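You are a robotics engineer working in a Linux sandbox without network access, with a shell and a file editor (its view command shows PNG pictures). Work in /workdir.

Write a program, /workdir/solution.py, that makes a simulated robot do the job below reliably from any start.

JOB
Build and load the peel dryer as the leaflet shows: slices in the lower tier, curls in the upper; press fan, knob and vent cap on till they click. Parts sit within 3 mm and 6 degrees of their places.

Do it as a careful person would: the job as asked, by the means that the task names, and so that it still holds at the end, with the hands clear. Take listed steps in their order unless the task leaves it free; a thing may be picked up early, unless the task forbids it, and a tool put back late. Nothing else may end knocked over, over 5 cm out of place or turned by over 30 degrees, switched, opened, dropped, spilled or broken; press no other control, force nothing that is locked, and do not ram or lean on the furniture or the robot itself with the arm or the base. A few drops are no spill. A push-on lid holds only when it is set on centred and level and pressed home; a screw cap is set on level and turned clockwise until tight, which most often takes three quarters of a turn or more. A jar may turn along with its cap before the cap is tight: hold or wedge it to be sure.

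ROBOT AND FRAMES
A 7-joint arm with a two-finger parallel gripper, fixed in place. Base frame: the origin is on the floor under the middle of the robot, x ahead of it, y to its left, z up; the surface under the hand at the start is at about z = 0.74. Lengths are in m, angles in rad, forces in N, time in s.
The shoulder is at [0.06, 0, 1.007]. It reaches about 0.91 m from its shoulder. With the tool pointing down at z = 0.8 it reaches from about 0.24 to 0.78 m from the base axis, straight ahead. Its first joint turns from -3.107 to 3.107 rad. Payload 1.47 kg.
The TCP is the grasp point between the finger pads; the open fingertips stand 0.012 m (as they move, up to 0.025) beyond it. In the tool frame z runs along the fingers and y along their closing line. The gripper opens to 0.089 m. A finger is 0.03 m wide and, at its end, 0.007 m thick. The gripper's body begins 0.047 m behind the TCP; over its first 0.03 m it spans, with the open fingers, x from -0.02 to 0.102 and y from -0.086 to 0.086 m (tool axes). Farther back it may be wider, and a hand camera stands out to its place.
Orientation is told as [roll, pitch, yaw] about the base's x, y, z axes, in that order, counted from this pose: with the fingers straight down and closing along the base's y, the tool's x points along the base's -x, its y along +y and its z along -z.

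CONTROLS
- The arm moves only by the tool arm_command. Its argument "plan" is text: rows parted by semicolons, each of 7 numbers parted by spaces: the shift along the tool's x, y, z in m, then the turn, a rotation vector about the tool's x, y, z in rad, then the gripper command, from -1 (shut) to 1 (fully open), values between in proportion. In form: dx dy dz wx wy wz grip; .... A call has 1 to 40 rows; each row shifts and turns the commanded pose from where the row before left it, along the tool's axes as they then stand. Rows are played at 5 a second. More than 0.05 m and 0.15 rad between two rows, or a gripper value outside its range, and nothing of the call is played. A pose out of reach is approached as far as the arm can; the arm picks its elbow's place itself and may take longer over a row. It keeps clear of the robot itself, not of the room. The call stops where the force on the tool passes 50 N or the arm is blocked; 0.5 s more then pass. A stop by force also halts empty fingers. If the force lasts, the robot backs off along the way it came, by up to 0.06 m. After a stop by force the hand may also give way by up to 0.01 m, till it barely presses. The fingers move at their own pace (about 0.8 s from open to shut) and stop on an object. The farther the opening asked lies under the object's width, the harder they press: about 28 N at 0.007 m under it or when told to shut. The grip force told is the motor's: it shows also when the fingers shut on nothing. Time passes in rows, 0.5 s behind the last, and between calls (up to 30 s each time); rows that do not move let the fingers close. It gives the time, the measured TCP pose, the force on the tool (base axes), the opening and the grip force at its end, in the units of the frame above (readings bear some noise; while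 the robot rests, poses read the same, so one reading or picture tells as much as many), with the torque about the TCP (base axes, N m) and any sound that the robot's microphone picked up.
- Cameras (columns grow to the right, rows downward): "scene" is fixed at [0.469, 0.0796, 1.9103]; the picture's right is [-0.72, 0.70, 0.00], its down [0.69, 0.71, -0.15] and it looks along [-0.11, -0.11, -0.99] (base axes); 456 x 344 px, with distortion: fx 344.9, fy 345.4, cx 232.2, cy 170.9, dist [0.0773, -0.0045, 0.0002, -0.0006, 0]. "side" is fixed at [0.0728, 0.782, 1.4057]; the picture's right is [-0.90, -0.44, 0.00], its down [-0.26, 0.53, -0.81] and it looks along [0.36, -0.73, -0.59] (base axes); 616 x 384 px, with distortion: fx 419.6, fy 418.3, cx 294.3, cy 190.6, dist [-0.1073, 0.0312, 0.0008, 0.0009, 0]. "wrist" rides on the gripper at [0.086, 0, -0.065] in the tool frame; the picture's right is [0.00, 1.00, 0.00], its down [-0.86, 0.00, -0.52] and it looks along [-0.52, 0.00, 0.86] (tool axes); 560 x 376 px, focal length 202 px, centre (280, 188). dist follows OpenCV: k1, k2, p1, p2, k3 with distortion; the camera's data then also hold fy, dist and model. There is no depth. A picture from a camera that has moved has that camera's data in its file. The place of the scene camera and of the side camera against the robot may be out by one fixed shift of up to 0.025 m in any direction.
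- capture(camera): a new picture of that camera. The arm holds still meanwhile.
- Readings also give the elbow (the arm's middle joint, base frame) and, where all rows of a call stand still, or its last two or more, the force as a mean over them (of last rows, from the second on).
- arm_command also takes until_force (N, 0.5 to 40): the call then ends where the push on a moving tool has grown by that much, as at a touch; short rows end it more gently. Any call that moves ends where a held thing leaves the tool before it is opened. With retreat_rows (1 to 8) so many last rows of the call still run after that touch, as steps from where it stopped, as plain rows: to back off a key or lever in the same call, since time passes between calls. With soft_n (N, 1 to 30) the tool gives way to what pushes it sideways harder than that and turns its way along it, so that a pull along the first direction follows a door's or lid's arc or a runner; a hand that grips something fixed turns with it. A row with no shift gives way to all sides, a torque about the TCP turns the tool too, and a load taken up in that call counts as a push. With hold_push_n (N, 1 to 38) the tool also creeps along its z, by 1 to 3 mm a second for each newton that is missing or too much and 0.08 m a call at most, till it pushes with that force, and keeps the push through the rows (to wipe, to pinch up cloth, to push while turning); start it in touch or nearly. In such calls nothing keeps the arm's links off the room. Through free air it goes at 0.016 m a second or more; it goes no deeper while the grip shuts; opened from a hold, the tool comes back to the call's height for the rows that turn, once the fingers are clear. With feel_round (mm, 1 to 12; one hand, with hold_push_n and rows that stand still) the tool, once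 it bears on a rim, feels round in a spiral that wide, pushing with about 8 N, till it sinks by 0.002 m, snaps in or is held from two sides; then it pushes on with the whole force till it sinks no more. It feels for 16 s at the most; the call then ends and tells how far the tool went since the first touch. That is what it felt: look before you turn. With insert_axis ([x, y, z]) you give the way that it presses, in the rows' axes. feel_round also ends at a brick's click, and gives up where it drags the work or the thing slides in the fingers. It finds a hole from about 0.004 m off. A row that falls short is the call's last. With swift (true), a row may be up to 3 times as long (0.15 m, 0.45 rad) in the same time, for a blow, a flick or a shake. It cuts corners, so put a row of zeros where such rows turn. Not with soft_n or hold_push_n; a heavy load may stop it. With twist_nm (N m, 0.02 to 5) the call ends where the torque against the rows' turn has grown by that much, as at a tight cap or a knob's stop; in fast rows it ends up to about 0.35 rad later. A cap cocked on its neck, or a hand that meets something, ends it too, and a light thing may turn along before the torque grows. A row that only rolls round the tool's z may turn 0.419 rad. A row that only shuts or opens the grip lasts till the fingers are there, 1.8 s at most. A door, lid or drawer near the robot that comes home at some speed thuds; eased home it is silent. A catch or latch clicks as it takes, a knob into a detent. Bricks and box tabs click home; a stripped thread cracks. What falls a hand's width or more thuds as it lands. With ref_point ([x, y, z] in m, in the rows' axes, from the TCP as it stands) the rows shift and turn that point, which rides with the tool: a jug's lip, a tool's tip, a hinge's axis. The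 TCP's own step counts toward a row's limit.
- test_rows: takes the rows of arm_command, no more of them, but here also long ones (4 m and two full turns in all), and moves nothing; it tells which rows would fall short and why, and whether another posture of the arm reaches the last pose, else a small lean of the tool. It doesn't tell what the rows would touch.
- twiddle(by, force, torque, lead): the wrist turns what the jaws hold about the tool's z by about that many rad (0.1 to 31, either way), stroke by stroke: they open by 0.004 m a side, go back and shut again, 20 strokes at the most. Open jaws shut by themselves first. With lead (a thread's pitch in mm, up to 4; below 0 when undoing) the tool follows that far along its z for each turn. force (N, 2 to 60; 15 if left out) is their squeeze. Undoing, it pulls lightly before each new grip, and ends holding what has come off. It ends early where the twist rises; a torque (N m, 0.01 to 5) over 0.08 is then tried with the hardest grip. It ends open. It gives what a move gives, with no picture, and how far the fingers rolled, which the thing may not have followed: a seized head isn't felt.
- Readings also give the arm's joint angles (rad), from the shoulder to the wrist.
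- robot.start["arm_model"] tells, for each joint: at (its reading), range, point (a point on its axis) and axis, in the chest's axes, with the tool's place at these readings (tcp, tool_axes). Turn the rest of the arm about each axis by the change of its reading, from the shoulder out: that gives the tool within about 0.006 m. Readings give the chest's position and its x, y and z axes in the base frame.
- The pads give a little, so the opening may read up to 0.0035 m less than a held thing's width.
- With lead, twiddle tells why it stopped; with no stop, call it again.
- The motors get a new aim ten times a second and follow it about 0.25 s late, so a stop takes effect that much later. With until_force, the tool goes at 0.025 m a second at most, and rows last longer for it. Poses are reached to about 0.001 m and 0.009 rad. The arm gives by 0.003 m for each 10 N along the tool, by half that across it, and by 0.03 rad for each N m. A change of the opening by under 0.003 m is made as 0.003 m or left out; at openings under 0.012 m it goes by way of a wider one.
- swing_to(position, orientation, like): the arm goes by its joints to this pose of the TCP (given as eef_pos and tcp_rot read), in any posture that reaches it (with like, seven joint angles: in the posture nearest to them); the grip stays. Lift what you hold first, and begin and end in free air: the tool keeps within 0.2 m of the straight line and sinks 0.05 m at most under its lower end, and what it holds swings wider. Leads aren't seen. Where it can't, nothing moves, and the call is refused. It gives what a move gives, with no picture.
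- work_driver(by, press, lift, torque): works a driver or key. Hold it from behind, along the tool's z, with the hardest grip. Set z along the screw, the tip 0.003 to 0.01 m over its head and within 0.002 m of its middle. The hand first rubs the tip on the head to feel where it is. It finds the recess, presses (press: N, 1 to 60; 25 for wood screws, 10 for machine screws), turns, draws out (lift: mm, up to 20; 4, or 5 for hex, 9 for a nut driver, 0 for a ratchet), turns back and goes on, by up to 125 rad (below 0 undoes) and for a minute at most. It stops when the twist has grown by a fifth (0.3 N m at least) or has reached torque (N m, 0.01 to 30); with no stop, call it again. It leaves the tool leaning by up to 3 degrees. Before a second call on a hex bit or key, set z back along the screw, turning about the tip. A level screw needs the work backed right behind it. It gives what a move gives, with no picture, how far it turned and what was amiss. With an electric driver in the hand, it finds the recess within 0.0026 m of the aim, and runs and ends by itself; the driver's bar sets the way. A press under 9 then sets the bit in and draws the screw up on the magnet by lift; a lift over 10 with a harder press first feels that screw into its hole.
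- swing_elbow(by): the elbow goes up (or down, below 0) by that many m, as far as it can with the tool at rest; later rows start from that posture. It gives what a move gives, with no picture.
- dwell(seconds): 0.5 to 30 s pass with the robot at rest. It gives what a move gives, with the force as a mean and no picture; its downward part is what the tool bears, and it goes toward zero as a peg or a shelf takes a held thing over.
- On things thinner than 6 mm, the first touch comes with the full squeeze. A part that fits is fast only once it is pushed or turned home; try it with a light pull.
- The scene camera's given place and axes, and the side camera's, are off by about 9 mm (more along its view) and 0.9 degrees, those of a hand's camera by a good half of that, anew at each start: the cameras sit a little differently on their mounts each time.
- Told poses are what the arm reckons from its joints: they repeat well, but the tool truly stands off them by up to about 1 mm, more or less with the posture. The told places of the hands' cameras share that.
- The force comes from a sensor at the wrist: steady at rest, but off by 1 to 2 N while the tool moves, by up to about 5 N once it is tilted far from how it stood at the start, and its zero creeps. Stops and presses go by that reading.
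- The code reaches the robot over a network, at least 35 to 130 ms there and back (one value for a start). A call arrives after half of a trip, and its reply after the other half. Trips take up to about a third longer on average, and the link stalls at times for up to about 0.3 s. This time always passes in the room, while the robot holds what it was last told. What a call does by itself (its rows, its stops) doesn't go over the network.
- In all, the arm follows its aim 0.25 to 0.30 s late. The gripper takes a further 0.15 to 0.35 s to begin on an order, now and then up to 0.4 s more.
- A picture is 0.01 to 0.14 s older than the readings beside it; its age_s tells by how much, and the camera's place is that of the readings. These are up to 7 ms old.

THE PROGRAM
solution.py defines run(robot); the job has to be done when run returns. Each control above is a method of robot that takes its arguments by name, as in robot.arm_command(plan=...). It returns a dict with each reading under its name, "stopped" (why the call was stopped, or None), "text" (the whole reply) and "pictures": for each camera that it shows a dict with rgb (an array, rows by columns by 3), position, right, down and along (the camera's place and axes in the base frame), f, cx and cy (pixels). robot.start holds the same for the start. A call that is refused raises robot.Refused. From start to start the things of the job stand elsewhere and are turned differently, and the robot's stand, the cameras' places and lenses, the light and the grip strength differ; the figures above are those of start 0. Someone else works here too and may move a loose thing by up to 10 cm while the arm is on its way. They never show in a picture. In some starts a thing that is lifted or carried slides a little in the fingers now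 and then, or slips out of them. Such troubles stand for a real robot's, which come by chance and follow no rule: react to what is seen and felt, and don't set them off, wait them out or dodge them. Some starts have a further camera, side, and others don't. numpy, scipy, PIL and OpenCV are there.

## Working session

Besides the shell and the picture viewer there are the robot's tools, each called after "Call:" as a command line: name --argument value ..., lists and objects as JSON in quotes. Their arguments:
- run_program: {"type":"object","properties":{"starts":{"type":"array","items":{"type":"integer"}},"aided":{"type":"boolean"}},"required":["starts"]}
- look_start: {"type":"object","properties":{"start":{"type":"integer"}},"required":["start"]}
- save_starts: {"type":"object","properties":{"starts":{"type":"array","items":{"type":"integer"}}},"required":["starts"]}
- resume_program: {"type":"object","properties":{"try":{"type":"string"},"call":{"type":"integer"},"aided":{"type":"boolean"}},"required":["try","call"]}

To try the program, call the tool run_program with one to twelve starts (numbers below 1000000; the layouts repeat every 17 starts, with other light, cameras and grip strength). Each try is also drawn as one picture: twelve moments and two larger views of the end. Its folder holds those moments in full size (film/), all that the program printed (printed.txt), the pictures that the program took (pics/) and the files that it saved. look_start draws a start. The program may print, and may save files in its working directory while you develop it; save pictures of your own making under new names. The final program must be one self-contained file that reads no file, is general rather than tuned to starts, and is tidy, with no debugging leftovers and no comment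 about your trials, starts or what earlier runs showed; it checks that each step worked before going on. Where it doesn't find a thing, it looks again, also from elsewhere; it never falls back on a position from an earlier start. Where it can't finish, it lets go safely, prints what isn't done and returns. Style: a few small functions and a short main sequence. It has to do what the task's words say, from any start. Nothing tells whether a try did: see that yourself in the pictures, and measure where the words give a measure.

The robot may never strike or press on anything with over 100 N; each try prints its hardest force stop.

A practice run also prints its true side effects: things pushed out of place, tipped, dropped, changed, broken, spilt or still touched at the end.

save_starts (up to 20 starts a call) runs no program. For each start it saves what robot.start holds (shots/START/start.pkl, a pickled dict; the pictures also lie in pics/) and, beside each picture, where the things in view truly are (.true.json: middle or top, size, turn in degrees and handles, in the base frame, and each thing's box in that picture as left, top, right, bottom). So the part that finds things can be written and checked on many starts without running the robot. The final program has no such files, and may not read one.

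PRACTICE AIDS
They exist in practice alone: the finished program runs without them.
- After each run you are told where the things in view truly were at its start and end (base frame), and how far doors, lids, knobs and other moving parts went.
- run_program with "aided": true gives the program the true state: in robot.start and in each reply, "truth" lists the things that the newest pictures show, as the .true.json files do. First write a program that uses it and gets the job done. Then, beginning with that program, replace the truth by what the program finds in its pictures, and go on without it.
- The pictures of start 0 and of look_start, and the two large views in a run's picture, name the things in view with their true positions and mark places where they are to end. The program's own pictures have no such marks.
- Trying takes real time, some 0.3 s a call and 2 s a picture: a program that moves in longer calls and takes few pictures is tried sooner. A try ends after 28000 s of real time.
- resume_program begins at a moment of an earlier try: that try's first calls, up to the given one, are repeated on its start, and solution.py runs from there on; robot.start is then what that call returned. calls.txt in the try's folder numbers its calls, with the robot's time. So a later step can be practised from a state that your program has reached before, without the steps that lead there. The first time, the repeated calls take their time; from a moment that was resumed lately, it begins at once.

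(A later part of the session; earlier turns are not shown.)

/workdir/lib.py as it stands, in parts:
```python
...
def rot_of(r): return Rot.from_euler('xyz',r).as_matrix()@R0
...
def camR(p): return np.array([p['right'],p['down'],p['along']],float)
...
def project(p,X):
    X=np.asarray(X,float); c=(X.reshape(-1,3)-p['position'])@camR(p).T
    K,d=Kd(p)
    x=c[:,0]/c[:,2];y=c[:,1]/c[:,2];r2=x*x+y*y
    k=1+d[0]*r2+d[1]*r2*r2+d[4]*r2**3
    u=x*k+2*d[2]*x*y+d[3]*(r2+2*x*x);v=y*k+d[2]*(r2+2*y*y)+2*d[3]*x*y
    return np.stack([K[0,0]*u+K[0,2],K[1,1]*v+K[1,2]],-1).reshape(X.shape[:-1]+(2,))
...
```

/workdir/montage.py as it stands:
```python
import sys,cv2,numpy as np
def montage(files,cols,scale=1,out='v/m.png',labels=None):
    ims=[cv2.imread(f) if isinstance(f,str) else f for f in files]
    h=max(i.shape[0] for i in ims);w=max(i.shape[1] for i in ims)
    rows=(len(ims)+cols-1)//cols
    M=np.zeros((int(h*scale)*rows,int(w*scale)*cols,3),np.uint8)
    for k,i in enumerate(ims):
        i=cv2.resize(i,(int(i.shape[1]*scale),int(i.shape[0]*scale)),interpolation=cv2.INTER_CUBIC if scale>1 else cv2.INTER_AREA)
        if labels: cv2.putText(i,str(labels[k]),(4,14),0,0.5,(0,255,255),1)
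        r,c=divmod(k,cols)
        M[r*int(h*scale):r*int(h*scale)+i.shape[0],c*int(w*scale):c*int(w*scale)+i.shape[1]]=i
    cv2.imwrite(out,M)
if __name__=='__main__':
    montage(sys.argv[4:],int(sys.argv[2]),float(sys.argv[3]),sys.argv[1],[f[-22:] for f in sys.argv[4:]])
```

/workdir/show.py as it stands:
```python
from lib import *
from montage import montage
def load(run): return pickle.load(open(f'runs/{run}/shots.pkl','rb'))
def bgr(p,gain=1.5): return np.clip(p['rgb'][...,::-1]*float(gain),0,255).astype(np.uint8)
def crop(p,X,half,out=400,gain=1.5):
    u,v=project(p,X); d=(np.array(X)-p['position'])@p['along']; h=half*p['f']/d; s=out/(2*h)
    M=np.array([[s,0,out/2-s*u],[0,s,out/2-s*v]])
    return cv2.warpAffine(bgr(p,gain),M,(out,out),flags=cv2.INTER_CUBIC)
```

View /workdir/v/a.png

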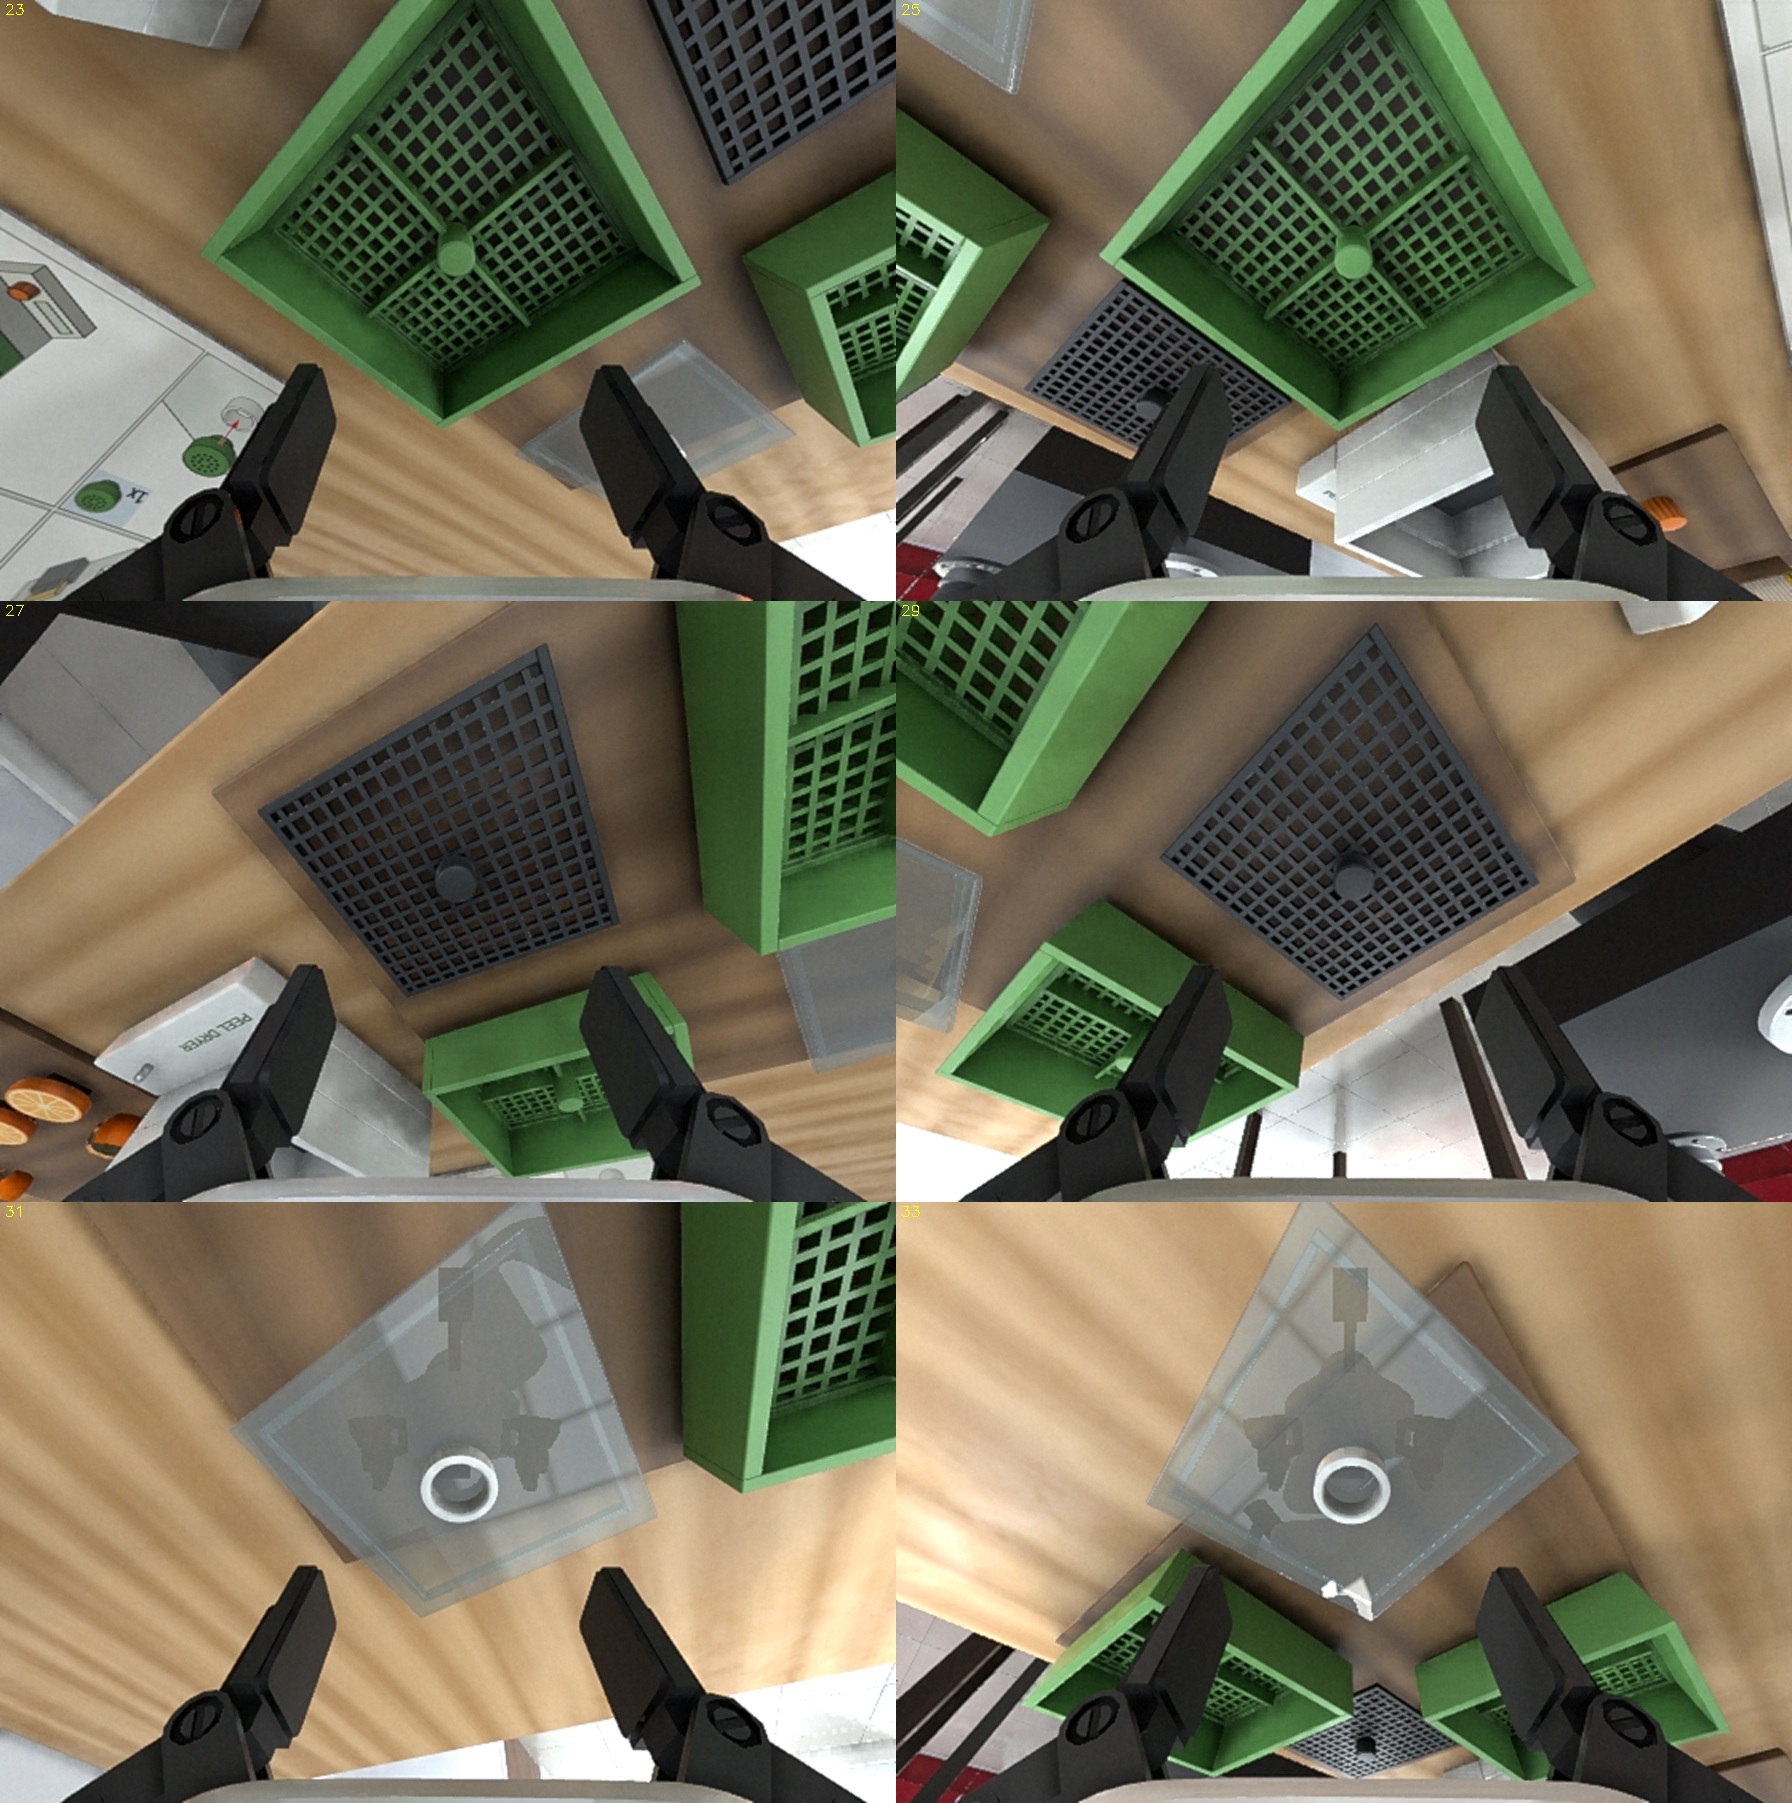

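View /workdir/v/b.png

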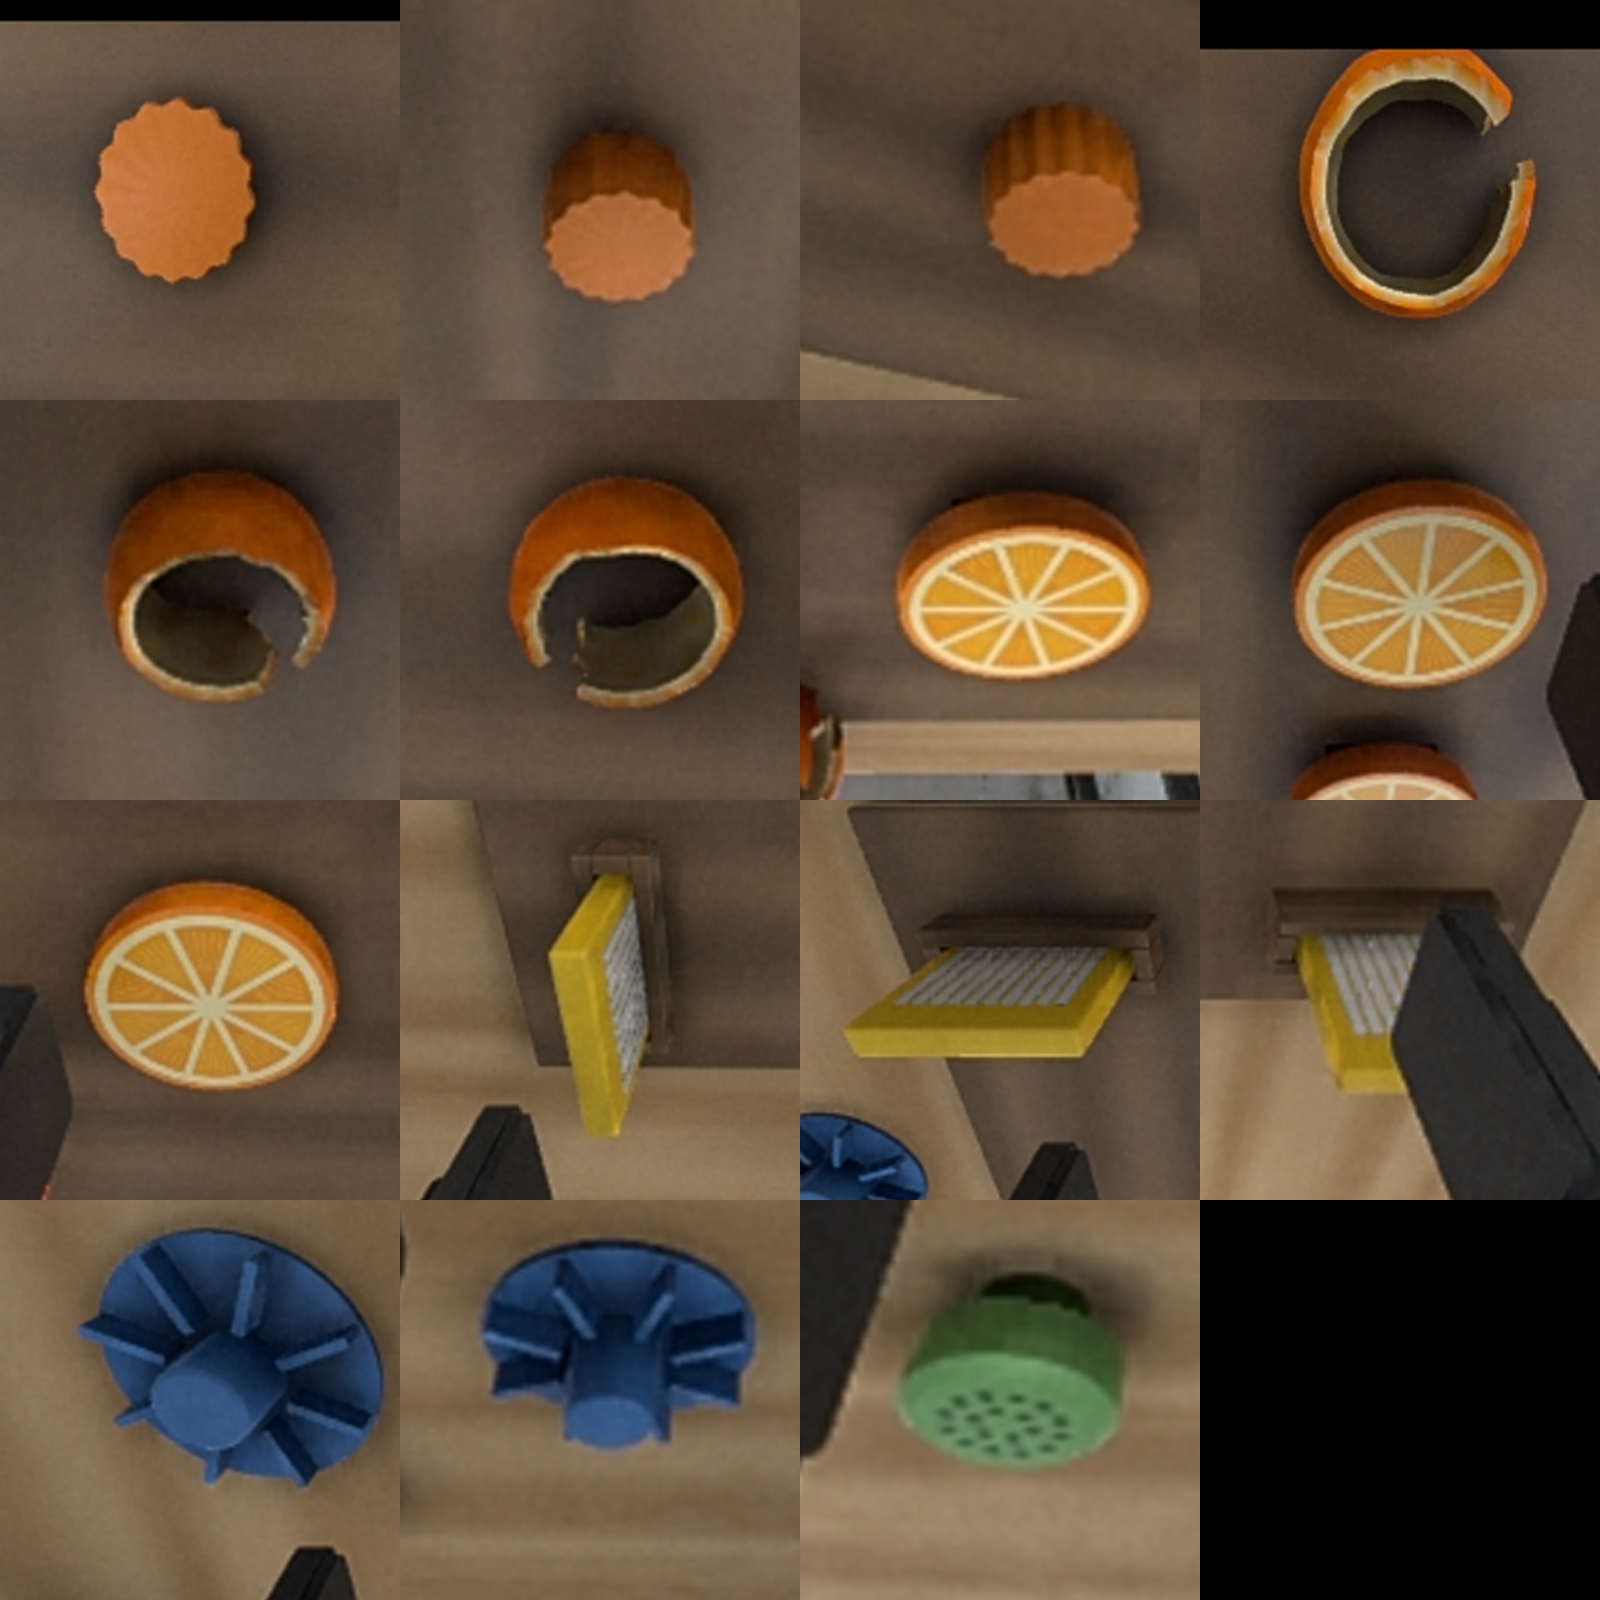

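```bash
cd /workdir
cat > edge.py <<'E'
from show import *
from scipy.optimize import least_squares
from scipy.ndimage import map_coordinates, gaussian_filter1d
def fix(p,d):
    q=dict(p); C=camR(p); u,_,v=np.linalg.svd(C); C=u@v
    q['position']=p['position']+C.T@d[:3]
    C=Rot.from_rotvec(d[3:6]).as_matrix().T@C
    q['right'],q['down'],q['along']=C
    if len(d)>6: q['f']=p['f']*(1+d[6])
    return q
def Rz(a): return Rot.from_euler('z',a).as_matrix()
def seg(a,b,n,m=0.06):
    t=np.linspace(m,1-m,n)[:,None]; a=np.array(a,float);b=np.array(b,float)
    return np.c_[a+(b-a)*t,np.tile((b-a)/np.linalg.norm(b-a),(n,1))]
def rect(x0,x1,y0,y1,z,n=20):
    c=[(x0,y0,z),(x1,y0,z),(x1,y1,z),(x0,y1,z)]
    return np.vstack([seg(c[i],c[(i+1)%4],n) for i in range(4)])
def sq(h,z,n=20): return rect(-h,h,-h,h,z,n)
def circ(r,z,n=32,c=(0,0)):
    a=np.arange(n)*2*np.pi/n
    return np.c_[c[0]+r*np.cos(a),c[1]+r*np.sin(a),z+0*a,-np.sin(a),np.cos(a),0*a]
def place(E,x,y,z,yaw):
    R=Rz(yaw); return np.c_[E[:,:3]@R.T+[x,y,z],E[:,3:]@R.T]
def hidden(o,X,boxes):
    h=np.zeros(len(X),bool); d=o-X
    for lo,hi in boxes:
        lo=np.array(lo)+3e-4;hi=np.array(hi)-3e-4
        with np.errstate(all='ignore'):
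            t0=(lo-X)/d;t1=(hi-X)/d
        a=np.minimum(t0,t1).max(1);b=np.maximum(t0,t1).min(1)
        h|=(b>np.maximum(a,0))&(a<1)
    return h
FM=np.zeros((376,560),np.uint8)
cv2.fillPoly(FM,[np.array([[180,222],[206,222],[215,265],[190,345],[370,345],[355,265],[370,222],[396,222],[445,300],[540,376],[30,376],[130,300]])],1)
def measure(p,E,w=3,mask=FM):
    uv=project(p,E[:,:3]); t=project(p,E[:,:3]+1e-4*E[:,3:])-uv; t/=np.linalg.norm(t,axis=1)[:,None]; n=np.c_[t[:,1],-t[:,0]]
    s=np.arange(-w-2,w+2.01,0.25); H,W=p['rgb'].shape[:2]
    ok=(uv[:,0]>w+3)&(uv[:,0]<W-w-4)&(uv[:,1]>w+3)&(uv[:,1]<H-w-4)&((E[:,:3]-p['position'])@p['along']>0.02)
    ok&=mask[np.clip(uv[:,1],0,H-1).astype(int),np.clip(uv[:,0],0,W-1).astype(int)]==0
    im=p['rgb'].astype(np.float32); prof=0
    for k in (-1,0,1):
        P=(uv[:,None]+s[None,:,None]*n[:,None]+k*t[:,None]).astype(np.float32)
        prof=prof+cv2.remap(im,P[...,0],P[...,1],cv2.INTER_CUBIC)/3
    g=np.linalg.norm(gaussian_filter1d(prof,2.4,axis=1,order=1),axis=2)*4
    g[:,:7]=0;g[:,-7:]=0
    i=np.clip(g.argmax(1),8,len(s)-9); r=np.arange(len(i)); a,b,c=g[r,i-1],g[r,i],g[r,i+1]
    ok&=(b>4)&(b>=a)&(b>=c)
    off=s[i]+0.25*0.5*(a-c)/np.minimum(a-2*b+c,-1e-6)
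    return uv+off[:,None]*n,n,ok,b
def fit(views,model,x0,free,d0,dfree,ws=(6,4,2,1.5),verbose=True):
    """model(x)->(edges local, boxes); x has x,y,z,yaw"""
    x=dict(x0);d=np.array(d0,float)
    def un(v):
        xx=dict(x);xx.update(zip(free,v));dd=d.copy();dd[dfree]=v[len(free):];return xx,dd
    for w in ws:
        E,boxes=model(x);Wd=place(E,x['x'],x['y'],x['z'],x['yaw']);obs=[]
        for p in views:
            q=fix(p,d);m,n,ok,b=measure(q,Wd,w)
            ok&=~hidden((q['position']-[x['x'],x['y'],x['z']])@Rz(x['yaw']),E[:,:3],boxes)
            obs.append((m[ok],n[ok],ok))
        def res(v,sep=False):
            xx,dd=un(v);Wd=place(model(xx)[0],xx['x'],xx['y'],xx['z'],xx['yaw'])
            r=[((project(fix(p,dd),Wd[ok,:3])-m)*n).sum(1) for p,(m,n,ok) in zip(views,obs)]
            return r if sep else np.concatenate(r)
        s=least_squares(res,np.r_[[x[k] for k in free],d[dfree]],loss='cauchy',f_scale=w/5,x_scale=1e-3)
        r=res(s.x,True);x,d=un(s.x)
    if verbose: print({k:round(float(x[k])*(1000 if k!='yaw' else 57.296),2) for k in free},'d',np.round(d*1000,2),'med',[round(float(np.median(np.abs(a))),2) for a in r if len(a)])
    return x,d,r,obs
def overlay(p,Wd,X,half,out=600,gain=1.5):
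    im=crop(p,X,half,out,gain);u,v=project(p,X); dd=(np.array(X)-p['position'])@p['along']; s=out/(2*half*p['f']/dd)
    for a in (project(p,Wd[:,:3])-[u,v])*s+out/2:
        if abs(a).max()<5000: cv2.circle(im,(int(a[0]*16),int(a[1]*16)),16,(0,0,255),-1,cv2.LINE_AA,4)
    return im
def ortho(p,x,z,x0,x1,y0,y1,s=5,gain=1.5,grid=10):
    X,Y=np.meshgrid(np.arange(x0,x1,1/s),np.arange(y1,y0,-1/s))
    P=np.stack([X/1000,Y/1000,z+0*X],-1)@Rz(x['yaw']).T+[x['x'],x['y'],x['z']]
    uv=project(p,P).astype(np.float32);im=cv2.remap(bgr(p,gain),uv[...,0],uv[...,1],cv2.INTER_CUBIC)
    for a in range(int(np.ceil(x0/grid))*grid,int(x1),grid):
        for b in range(int(np.ceil(y0/grid))*grid,int(y1),grid):
            cv2.circle(im,(int((a-x0)*s),int((y1-b)*s)),1,(0,0,255),-1)
        cv2.putText(im,str(a),(int((a-x0)*s)-8,10),0,0.35,(0,255,255))
    for b in range(int(np.ceil(y0/grid))*grid,int(y1),grid): cv2.putText(im,str(b),(0,int((y1-b)*s)+3),0,0.35,(0,255,255))
    return im
E
cat > m1.py <<'E'
from edge import *
L=load('003_start0')
for p in L[:3]:
    R=rot_of(p['tcp_rot']);print(R.T@(p['position']-p['eef_pos']),(camR(p)@R).round(4).tolist())
def walls(o,i,z0,z1): return [((-o,-o,z0),(o,-i,z1)),((-o,i,z0),(o,o,z1)),((-o,-o,z0),(-i,o,z1)),((i,-o,z0),(o,o,z1))]
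def base0(x): return np.vstack([sq(x['fi'],x['fz']),circ(x['mr'],x['mz'])]),walls(0.07,0.064,0,0.072)
def base(x):
    return np.vstack([sq(x['o'],x['h']),sq(x['i'],x['h']),sq(x['fi'],x['fz'])]),walls(x['o'],x['i'],0,x['h'])
x=dict(x=0.4637,y=-0.0362,z=0.74,yaw=np.radians(-88),o=0.07,i=0.064,h=0.072,fi=0.058,fz=0.02,mr=0.009,mz=0.024)
ims=[overlay(L[i],place(base(x)[0],x['x'],x['y'],x['z'],x['yaw']),[x['x'],x['y'],0.79],0.12) for i in (0,2,4,9,13,15)]
montage(ims,3,1,'v/a.png')
E
python3 m1.py
```

```text
[ 0.08681793 -0.00088006 -0.06462486] [[0.0009, 1.0, -0.0019], [-0.8566, -0.0002, -0.5159], [-0.5159, 0.0021, 0.8566]]
[ 0.08710459  0.00037482 -0.06462592] [[0.0011, 1.0, -0.0016], [-0.8556, 0.0001, -0.5175], [-0.5175, 0.0019, 0.8557]]
[ 0.0856195   0.00075232 -0.06442751] [[0.0011, 1.0, 0.0015], [-0.8551, 0.0016, -0.5184], [-0.5183, -0.0008, 0.8552]]
```

View /workdir/v/a.png

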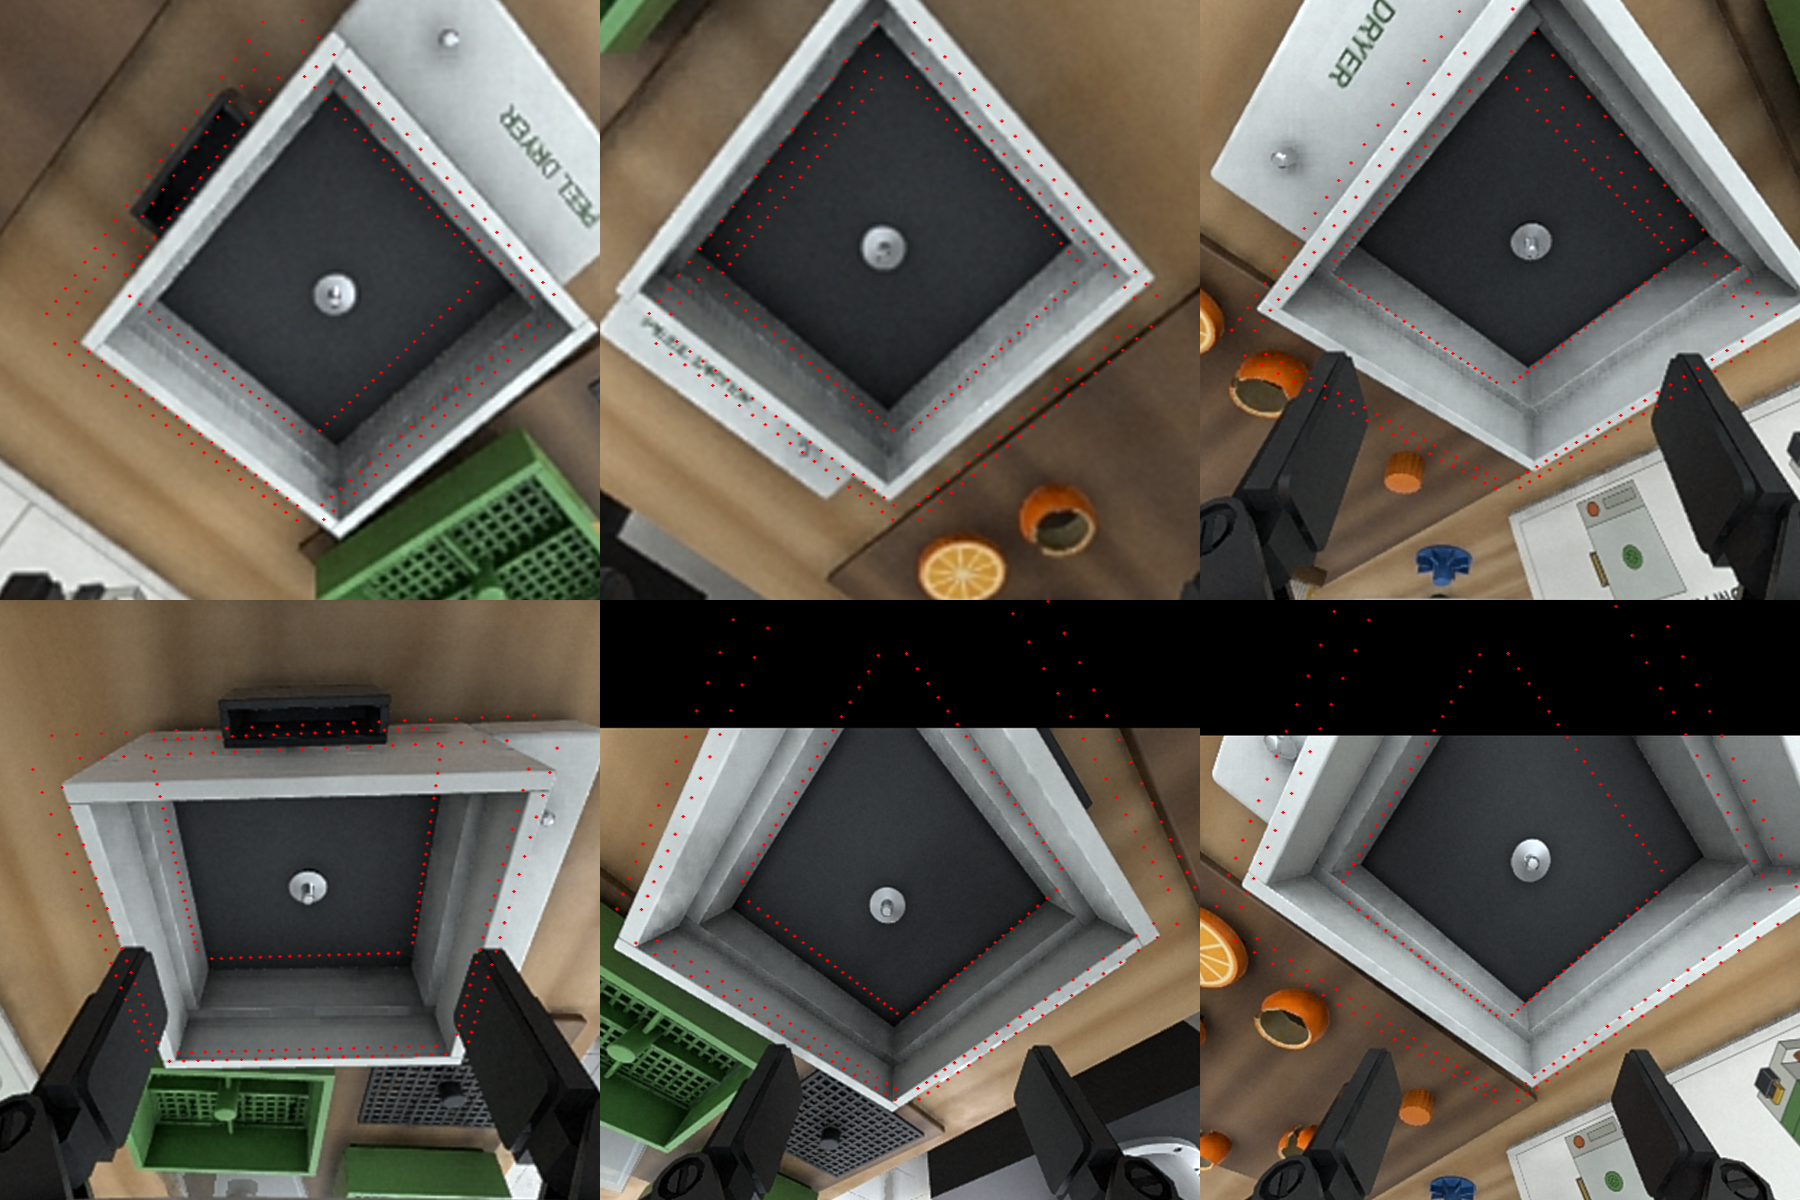

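```bash
cd /workdir; cat > m1.py <<'E'
from edge import *
L=load('003_start0')
def walls(o,i,z0,z1): return [((-o,-o,z0),(o,-i,z1)),((-o,i,z0),(o,o,z1)),((-o,-o,z0),(-i,o,z1)),((i,-o,z0),(o,o,z1))]
def base0(x): return np.vstack([sq(x['fi'],x['fz'])]),walls(0.07,0.064,0,0.072)
def base(x):
    return np.vstack([sq(x['o'],x['h']),sq(x['i'],x['h']),sq(x['fi'],x['fz'])]),walls(x['o'],x['i'],0,x['h'])
x=dict(x=0.4637,y=-0.0202,z=0.74,yaw=np.radians(-88),o=0.07,i=0.064,h=0.072,fi=0.058,fz=0.02,mr=0.009,mz=0.024)
if __name__=='__main__':
    V=L[:23]
    x,d,r,obs=fit(V,base0,x,['x','y','yaw','fz'],np.zeros(7),[0,1,3,4],ws=(9,6,4))
    x,d,r,obs=fit(V,base,x,['x','y','yaw','fz','fi'],d,[0,1,2,3,4,5],ws=(4,3,2,1.5))
    x,d,r,obs=fit(V,base,x,['x','y','yaw','fz','fi','o','i'],d,[0,1,2,3,4,5],ws=(2,1.5))
    pickle.dump((x,d),open('cal3.pkl','wb'))
    x,d,r,obs=fit(V,base,x,['x','y','yaw','fz','fi','o','i'],d,[0,1,2,3,4,5,6],ws=(2,1.5))
    ims=[overlay(fix(L[i],d),place(base(x)[0],x['x'],x['y'],x['z'],x['yaw']),[x['x'],x['y'],0.79],0.12) for i in (0,4,13)]
    montage(ims,3,1,'v/a.png')
E
python3 m1.py; python3 - <<'E'
import pickle,numpy as np
from lib import *
for s in range(6):
    d=pickle.load(open(f'shots/{s}/start.pkl','rb'));p=d['pictures']['wrist']
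    R=rot_of(d['tcp_rot']);print((R.T@(p['position']-d['eef_pos'])).round(4),(camR(p)@R).round(4).tolist())
E
```

```text
{'x': 463.57, 'y': -21.46, 'yaw': -88.7, 'fz': 16.95} d [ -3.49  -1.02   0.   -11.72  -1.38   0.     0.  ] med [0.35, 0.27, 0.18, 0.21, 0.16, 0.24, 0.15, 0.13, 0.15, 0.18, 0.16, 0.19, 0.08, 0.13, 0.17, 0.19, 0.6, 0.17, 0.41, 0.17, 0.6, 1.21]
{'x': 463.46, 'y': -21.44, 'yaw': -88.43, 'fz': 20.6, 'fi': 57.84} d [ -3.47   0.59  -2.69 -12.8   -0.47  -5.06   0.  ] med [0.13, 0.14, 0.14, 0.13, 0.26, 0.33, 0.27, 0.28, 0.19, 0.15, 0.18, 0.28, 0.19, 0.14, 0.2, 0.15, 0.34, 0.17, 0.13, 0.15, 0.27, 0.25]
{'x': 463.45, 'y': -21.44, 'yaw': -88.42, 'fz': 20.6, 'fi': 57.82, 'o': 69.92, 'i': 63.98} d [ -3.47   0.59  -2.61 -12.79  -0.47  -5.13   0.  ] med [0.13, 0.14, 0.14, 0.14, 0.23, 0.34, 0.26, 0.26, 0.16, 0.15, 0.17, 0.26, 0.19, 0.12, 0.2, 0.14, 0.31, 0.15, 0.14, 0.17, 0.26, 0.37]
{'x': 463.45, 'y': -21.44, 'yaw': -88.42, 'fz': 20.6, 'fi': 57.83, 'o': 69.92, 'i': 63.99} d [ -3.47   0.59  -2.56 -12.78  -0.47  -5.13  -0.56] med [0.14, 0.14, 0.14, 0.13, 0.23, 0.33, 0.27, 0.26, 0.17, 0.15, 0.17, 0.25, 0.2, 0.13, 0.2, 0.14, 0.32, 0.15, 0.13, 0.16, 0.25, 0.36]
[ 0.0858 -0.0009 -0.0643] [[0.0009, 1.0, 0.0009], [-0.857, 0.0013, -0.5154], [-0.5154, -0.0003, 0.857]]
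[ 0.087   0.0003 -0.0644] [[0.0003, 1.0, 0.0003], [-0.8554, 0.0004, -0.518], [-0.518, -0.0002, 0.8554]]
[ 0.086  -0.0002 -0.0644] [[0.0004, 1.0, -0.001], [-0.8562, -0.0002, -0.5168], [-0.5168, 0.001, 0.8562]]
[ 0.0862  0.0006 -0.0644] [[0.0003, 1.0, -0.0019], [-0.8556, -0.0008, -0.5177], [-0.5177, 0.0017, 0.8556]]
[ 0.0868 -0.001  -0.0643] [[0.0016, 1.0, 0.001], [-0.8564, 0.0019, -0.5164], [-0.5164, -0.0001, 0.8564]]
[ 0.0869 -0.0005 -0.0644] [[-0.0006, 1.0, 0.0004], [-0.8559, -0.0003, -0.5172], [-0.5172, -0.0007, 0.8559]]
```

View /workdir/v/a.png

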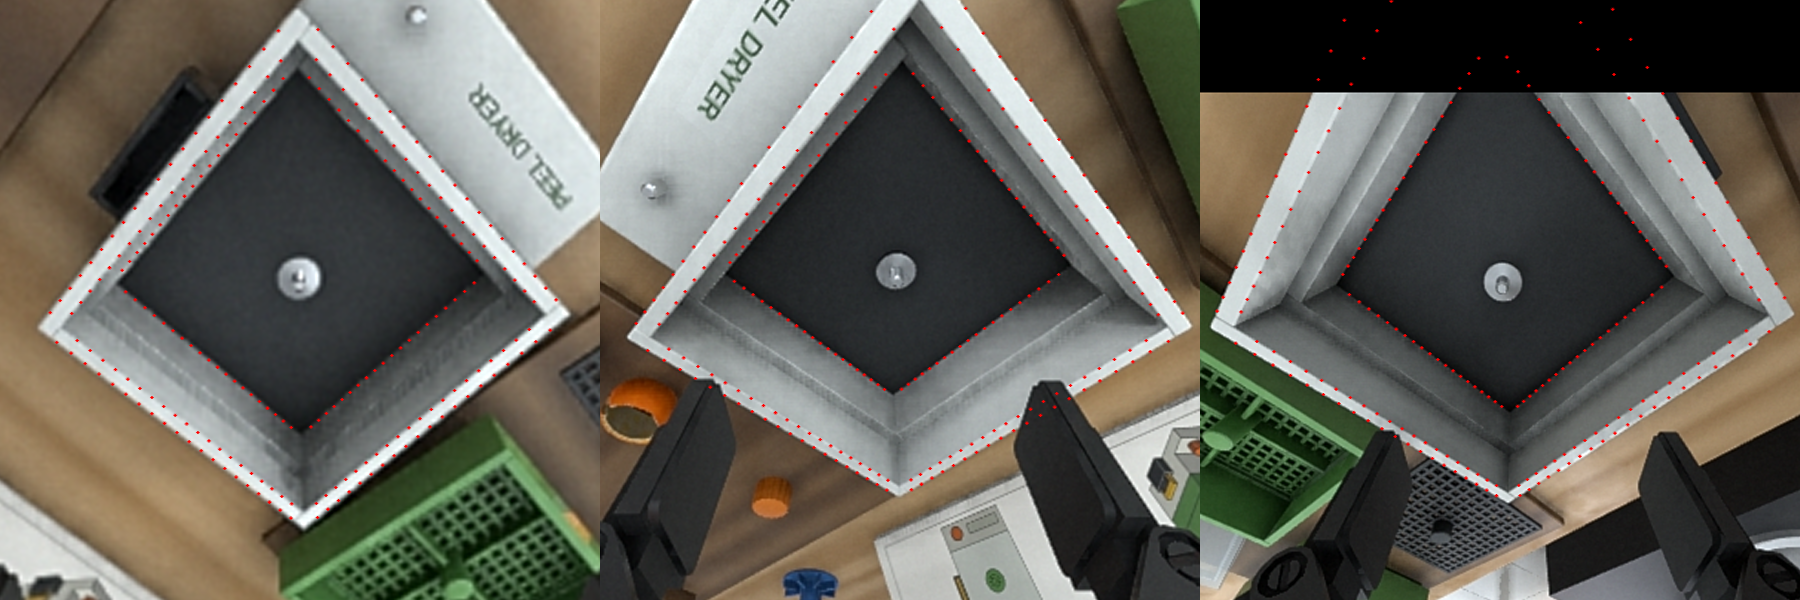

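```bash
cd /workdir; cat > m2.py <<'E'
from m1 import *
M=np.array([0.0862,0,-0.0645]);a=np.radians(31.1);CA=np.array([[0,1,0],[-np.cos(a),0,-np.sin(a)],[-np.sin(a),0,np.cos(a)]])
for i,p in enumerate(L):
    R=rot_of(p['tcp_rot']); Rc=camR(p).T@CA
    if i<24 or i%3==0: print(i,np.round(p['eef_pos'],3),((p['position']-p['eef_pos']-R@M)*1000).round(2),(Rot.from_matrix(Rc@R.T).as_rotvec()*1000).round(1),p['age_s'])
def viaeef(p):
    q=dict(p);R=rot_of(p['tcp_rot']);q['position']=p['eef_pos']+R@M;q['right'],q['down'],q['along']=CA@R.T;return q
x,d=pickle.load(open('cal3.pkl','rb'))
for V in (L[:23],[viaeef(p) for p in L[:23]]):
    x1,d1,r,obs=fit(V,base,x,['x','y','yaw','fz','fi','o','i'],d,[0,1,2,3,4,5],ws=(3,2,1.5))
    print(np.median(np.abs(np.concatenate(r))))
E
python3 m2.py
```

```text
0 [ 0.46 -0.03  0.98] [ 0.18 -1.06  0.13] [0.9 1.8 0.9] 0.036
1 [ 0.46 -0.03  0.98] [ 0.37 -0.91  0.13] [-0.3  2.   1.1] 0.029
2 [ 0.46 -0.03  0.98] [ 0.12 -0.94 -0.07] [-0.5  2.6  1. ] 0.044
3 [ 0.46 -0.03  0.98] [ 0.26 -0.67  0.13] [-1.5  1.7  0.5] 0.047
4 [ 0.464 -0.036  0.85 ] [ 0.4  -1.03 -0.26] [-0.9  0.8  1.5] 0.036
5 [ 0.464 -0.036  0.85 ] [ 0.32 -0.87  0.03] [-1.7  1.4  1.8] 0.05
6 [ 0.464 -0.036  0.85 ] [ 0.53 -0.75 -0.07] [-2.   2.6  1.2] 0.04
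7 [ 0.464 -0.036  0.85 ] [ 0.53 -0.85 -0.17] [-1.1  3.8  2. ] 0.041
8 [ 0.464 -0.036  0.85 ] [ 0.55 -1.03 -0.27] [0.6 3.3 0.9] 0.041
9 [ 0.464 -0.037  0.85 ] [ 0.48 -1.13 -0.17] [1.2 1.6 2.1] 0.045
10 [ 0.464 -0.036  0.85 ] [ 0.31 -0.99 -0.27] [0.6 1.  1. ] 0.035
11 [ 0.464 -0.036  0.85 ] [ 0.18 -0.9  -0.27] [0.9 1.1 0.6] 0.025
12 [0.507 0.006 0.84 ] [ 0.19 -1.17 -0.27] [-0.1  1.6  0.8] 0.024
13 [0.422 0.006 0.84 ] [ 0.42 -0.86 -0.17] [0.1 3.1 0.8] 0.04
14 [ 0.422 -0.079  0.84 ] [ 0.41 -0.61  0.  ] [-0.9  2.2  0.7] 0.032
15 [ 0.507 -0.079  0.84 ] [-0.03 -0.57 -0.14] [-1.8  0.4  0.3] 0.024
16 [ 0.466 -0.201  0.836] [ 0.12 -0.63 -0.13] [-0.6  2.7  1.4] 0.048
17 [ 0.38  -0.115  0.835] [ 0.7 -0.5 -0.3] [-0.2  3.4  2. ] 0.051
18 [ 0.467 -0.029  0.836] [ 0.33 -1.03 -0.17] [0.7 2.3 2.3] 0.033
19 [ 0.466 -0.115  0.836] [ 0.73 -0.8   0.1 ] [-1.2  2.6  2.7] 0.052
20 [ 0.434 -0.04   0.835] [ 0.2  -0.88 -0.19] [-0.5  2.6  0.9] 0.05
21 [0.37  0.001 0.835] [ 0.45 -1.29 -0.06] [0.1 3.3 0.6] 0.042
22 [ 0.3   -0.07   0.835] [ 0.34 -0.91 -0.01] [-1.3  3.4  0.1] 0.031
23 [0.542 0.186 0.835] [ 0.48 -1.18 -0.2 ] [-0.2  1.8  2.3] 0.025
24 [0.5   0.185 0.835] [ 0.27 -1.11 -0.17] [-0.2  2.2  0.6] 0.028
27 [0.368 0.165 0.82 ] [ 0.33 -0.8  -0.07] [-1.9  1.3  1. ] 0.026
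30 [0.363 0.192 0.82 ] [ 0.4  -0.62 -0.27] [1.  1.  1.5] 0.043
33 [0.516 0.362 0.82 ] [ 0.43 -0.75 -0.37] [-2.   2.3  0.2] 0.035
36 [ 0.541 -0.223  0.8  ] [ 0.29 -0.9  -0.2 ] [0.  2.6 0.9] 0.048
39 [ 0.498 -0.334  0.789] [ 0.53 -1.   -0.2 ] [-0.   1.9  1.8] 0.041
42 [ 0.387 -0.411  0.79 ] [ 0.28 -0.6  -0.4 ] [-2.1  3.1  1.9] 0.049
45 [ 0.358 -0.324  0.79 ] [ 0.08 -1.22 -0.03] [-0.1  2.   0.3] 0.029
48 [ 0.491 -0.41   0.836] [ 0.68 -0.99  0.14] [-1.6  2.6 -0.3] 0.053
51 [ 0.518 -0.274  0.796] [ 0.42 -1.3  -0.32] [-0.   3.3  0.5] 0.05
54 [ 0.582 -0.339  0.797] [ 0.38 -0.73 -0.13] [-0.5  2.   2.4] 0.03
{'x': 463.45, 'y': -21.44, 'yaw': -88.42, 'fz': 20.6, 'fi': 57.82, 'o': 69.92, 'i': 63.98} d [ -3.47   0.59  -2.61 -12.78  -0.46  -5.15   0.  ] med [0.13, 0.14, 0.14, 0.14, 0.22, 0.33, 0.26, 0.26, 0.16, 0.15, 0.17, 0.26, 0.2, 0.12, 0.2, 0.14, 0.32, 0.15, 0.13, 0.17, 0.26, 0.36]
0.1855220439472725
{'x': 463.52, 'y': -20.44, 'yaw': -88.4, 'fz': 20.63, 'fi': 57.85, 'o': 69.99, 'i': 64.04} d [ -3.64   0.42  -2.63 -13.54   0.73  -5.63   0.  ] med [0.18, 0.18, 0.21, 0.14, 0.27, 0.2, 0.13, 0.14, 0.16, 0.18, 0.19, 0.27, 0.31, 0.16, 0.25, 0.16, 0.27, 0.19, 0.16, 0.36, 0.39, 0.39]
0.20121628418897944
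```

```bash
cd /workdir; cat > m3.py <<'E'
from m1 import *
M=np.array([0.0862,0,-0.0645]);a=np.radians(31.1);CA=np.array([[0,1,0],[-np.cos(a),0,-np.sin(a)],[-np.sin(a),0,np.cos(a)]])
def viaeef(p):
    q=dict(p);R=rot_of(p['tcp_rot']);q['position']=p['eef_pos']+R@M;q['right'],q['down'],q['along']=CA@R.T;return q
d=np.array([-3.64,0.42,-2.63,-13.54,0.73,-5.63])/1000
V=[fix(viaeef(p),d) for p in L]
xb=dict(x=0.46352,y=-0.02044,z=0.74,yaw=np.radians(-88.4))
Z=np.zeros(6)
def W(x,p): return Rz(x['yaw'])@np.array(p)+[x['x'],x['y'],x['z']]
def ov(i,model,x,c,half,out=450,gain=1.5): return overlay(V[i],place(model(x)[0],x['x'],x['y'],x['z'],x['yaw']),W(x,c),half,out,gain)
HB=walls(0.07,0.064,0,0.072)
E
cat > m4.py <<'E'
from m3 import *
ims=[]
def pocket(x): return np.vstack([rect(0.07,x['px'],-x['py'],x['py'],x['pz']),rect(x['qa'],x['qb'],-x['qy'],x['qy'],x['pz'])]),HB
x=dict(xb,px=0.086,py=0.029,pz=0.046,qa=0.073,qb=0.083,qy=0.026)
def pocket0(x): return rect(0.07,x['px'],-x['py'],x['py'],x['pz']),HB
x,_,r,o=fit([V[i] for i in (0,1,9,16,17,18,19,21,22)],pocket0,x,['px','py','pz'],Z,[],ws=(5,3,2,1.5))
x,_,r,o=fit([V[i] for i in (9,16,17,18,19,21,22)],pocket,x,['px','py','pz','qa','qb','qy'],Z,[],ws=(2,1.5))
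ims+=[ov(i,pocket,x,(0.078,0,0.045),0.04,gain=4) for i in (9,16,19,17)]
def panel(x): return rect(-0.07,0.07,x['fy'],-0.07,x['tz']),HB
x=dict(xb,fy=-0.118,tz=0.02)
x,_,r,o=fit([V[i] for i in (0,3,4,11,20,21,22)],panel,x,['fy','tz'],Z,[],ws=(5,3,2,1.5))
def shaft(x): return np.vstack([circ(x['r'],x['sz'],16,(x['sx'],x['sy']))]),HB
x=dict(xb,r=0.003,sz=0.03,sx=0.038,sy=-0.098)
ims+=[ov(i,shaft,x,(0.038,-0.098,0.025),0.015) for i in (4,11,20,21)]
def motor(x): return np.vstack([circ(x['mr'],x['mz'],24),circ(x['r'],x['sz'],16)]),HB
x=dict(xb,mr=0.009,mz=0.024,r=0.003,sz=0.034)
ims+=[ov(i,motor,x,(0,0,0.028),0.018) for i in (9,13,17,21)]
montage(ims,4,1,'v/a.png')
E
python3 m4.py
```

```text
{'px': 86.82, 'py': 27.93, 'pz': 42.36} d [0. 0. 0. 0. 0. 0.] med [0.43, 0.49, 0.5, 0.21, 0.17, 0.29, 0.2, 0.31]
{'px': 86.82, 'py': 28.04, 'pz': 41.95, 'qa': 73.84, 'qb': 83.6, 'qy': 25.08} d [0. 0. 0. 0. 0. 0.] med [0.4, 0.36, 0.19, 0.27, 0.35, 0.29]
{'fy': -117.82, 'tz': 24.28} d [0. 0. 0. 0. 0. 0.] med [0.21, 0.17, 0.11, 0.41, 0.17, 0.25, 0.23]
```

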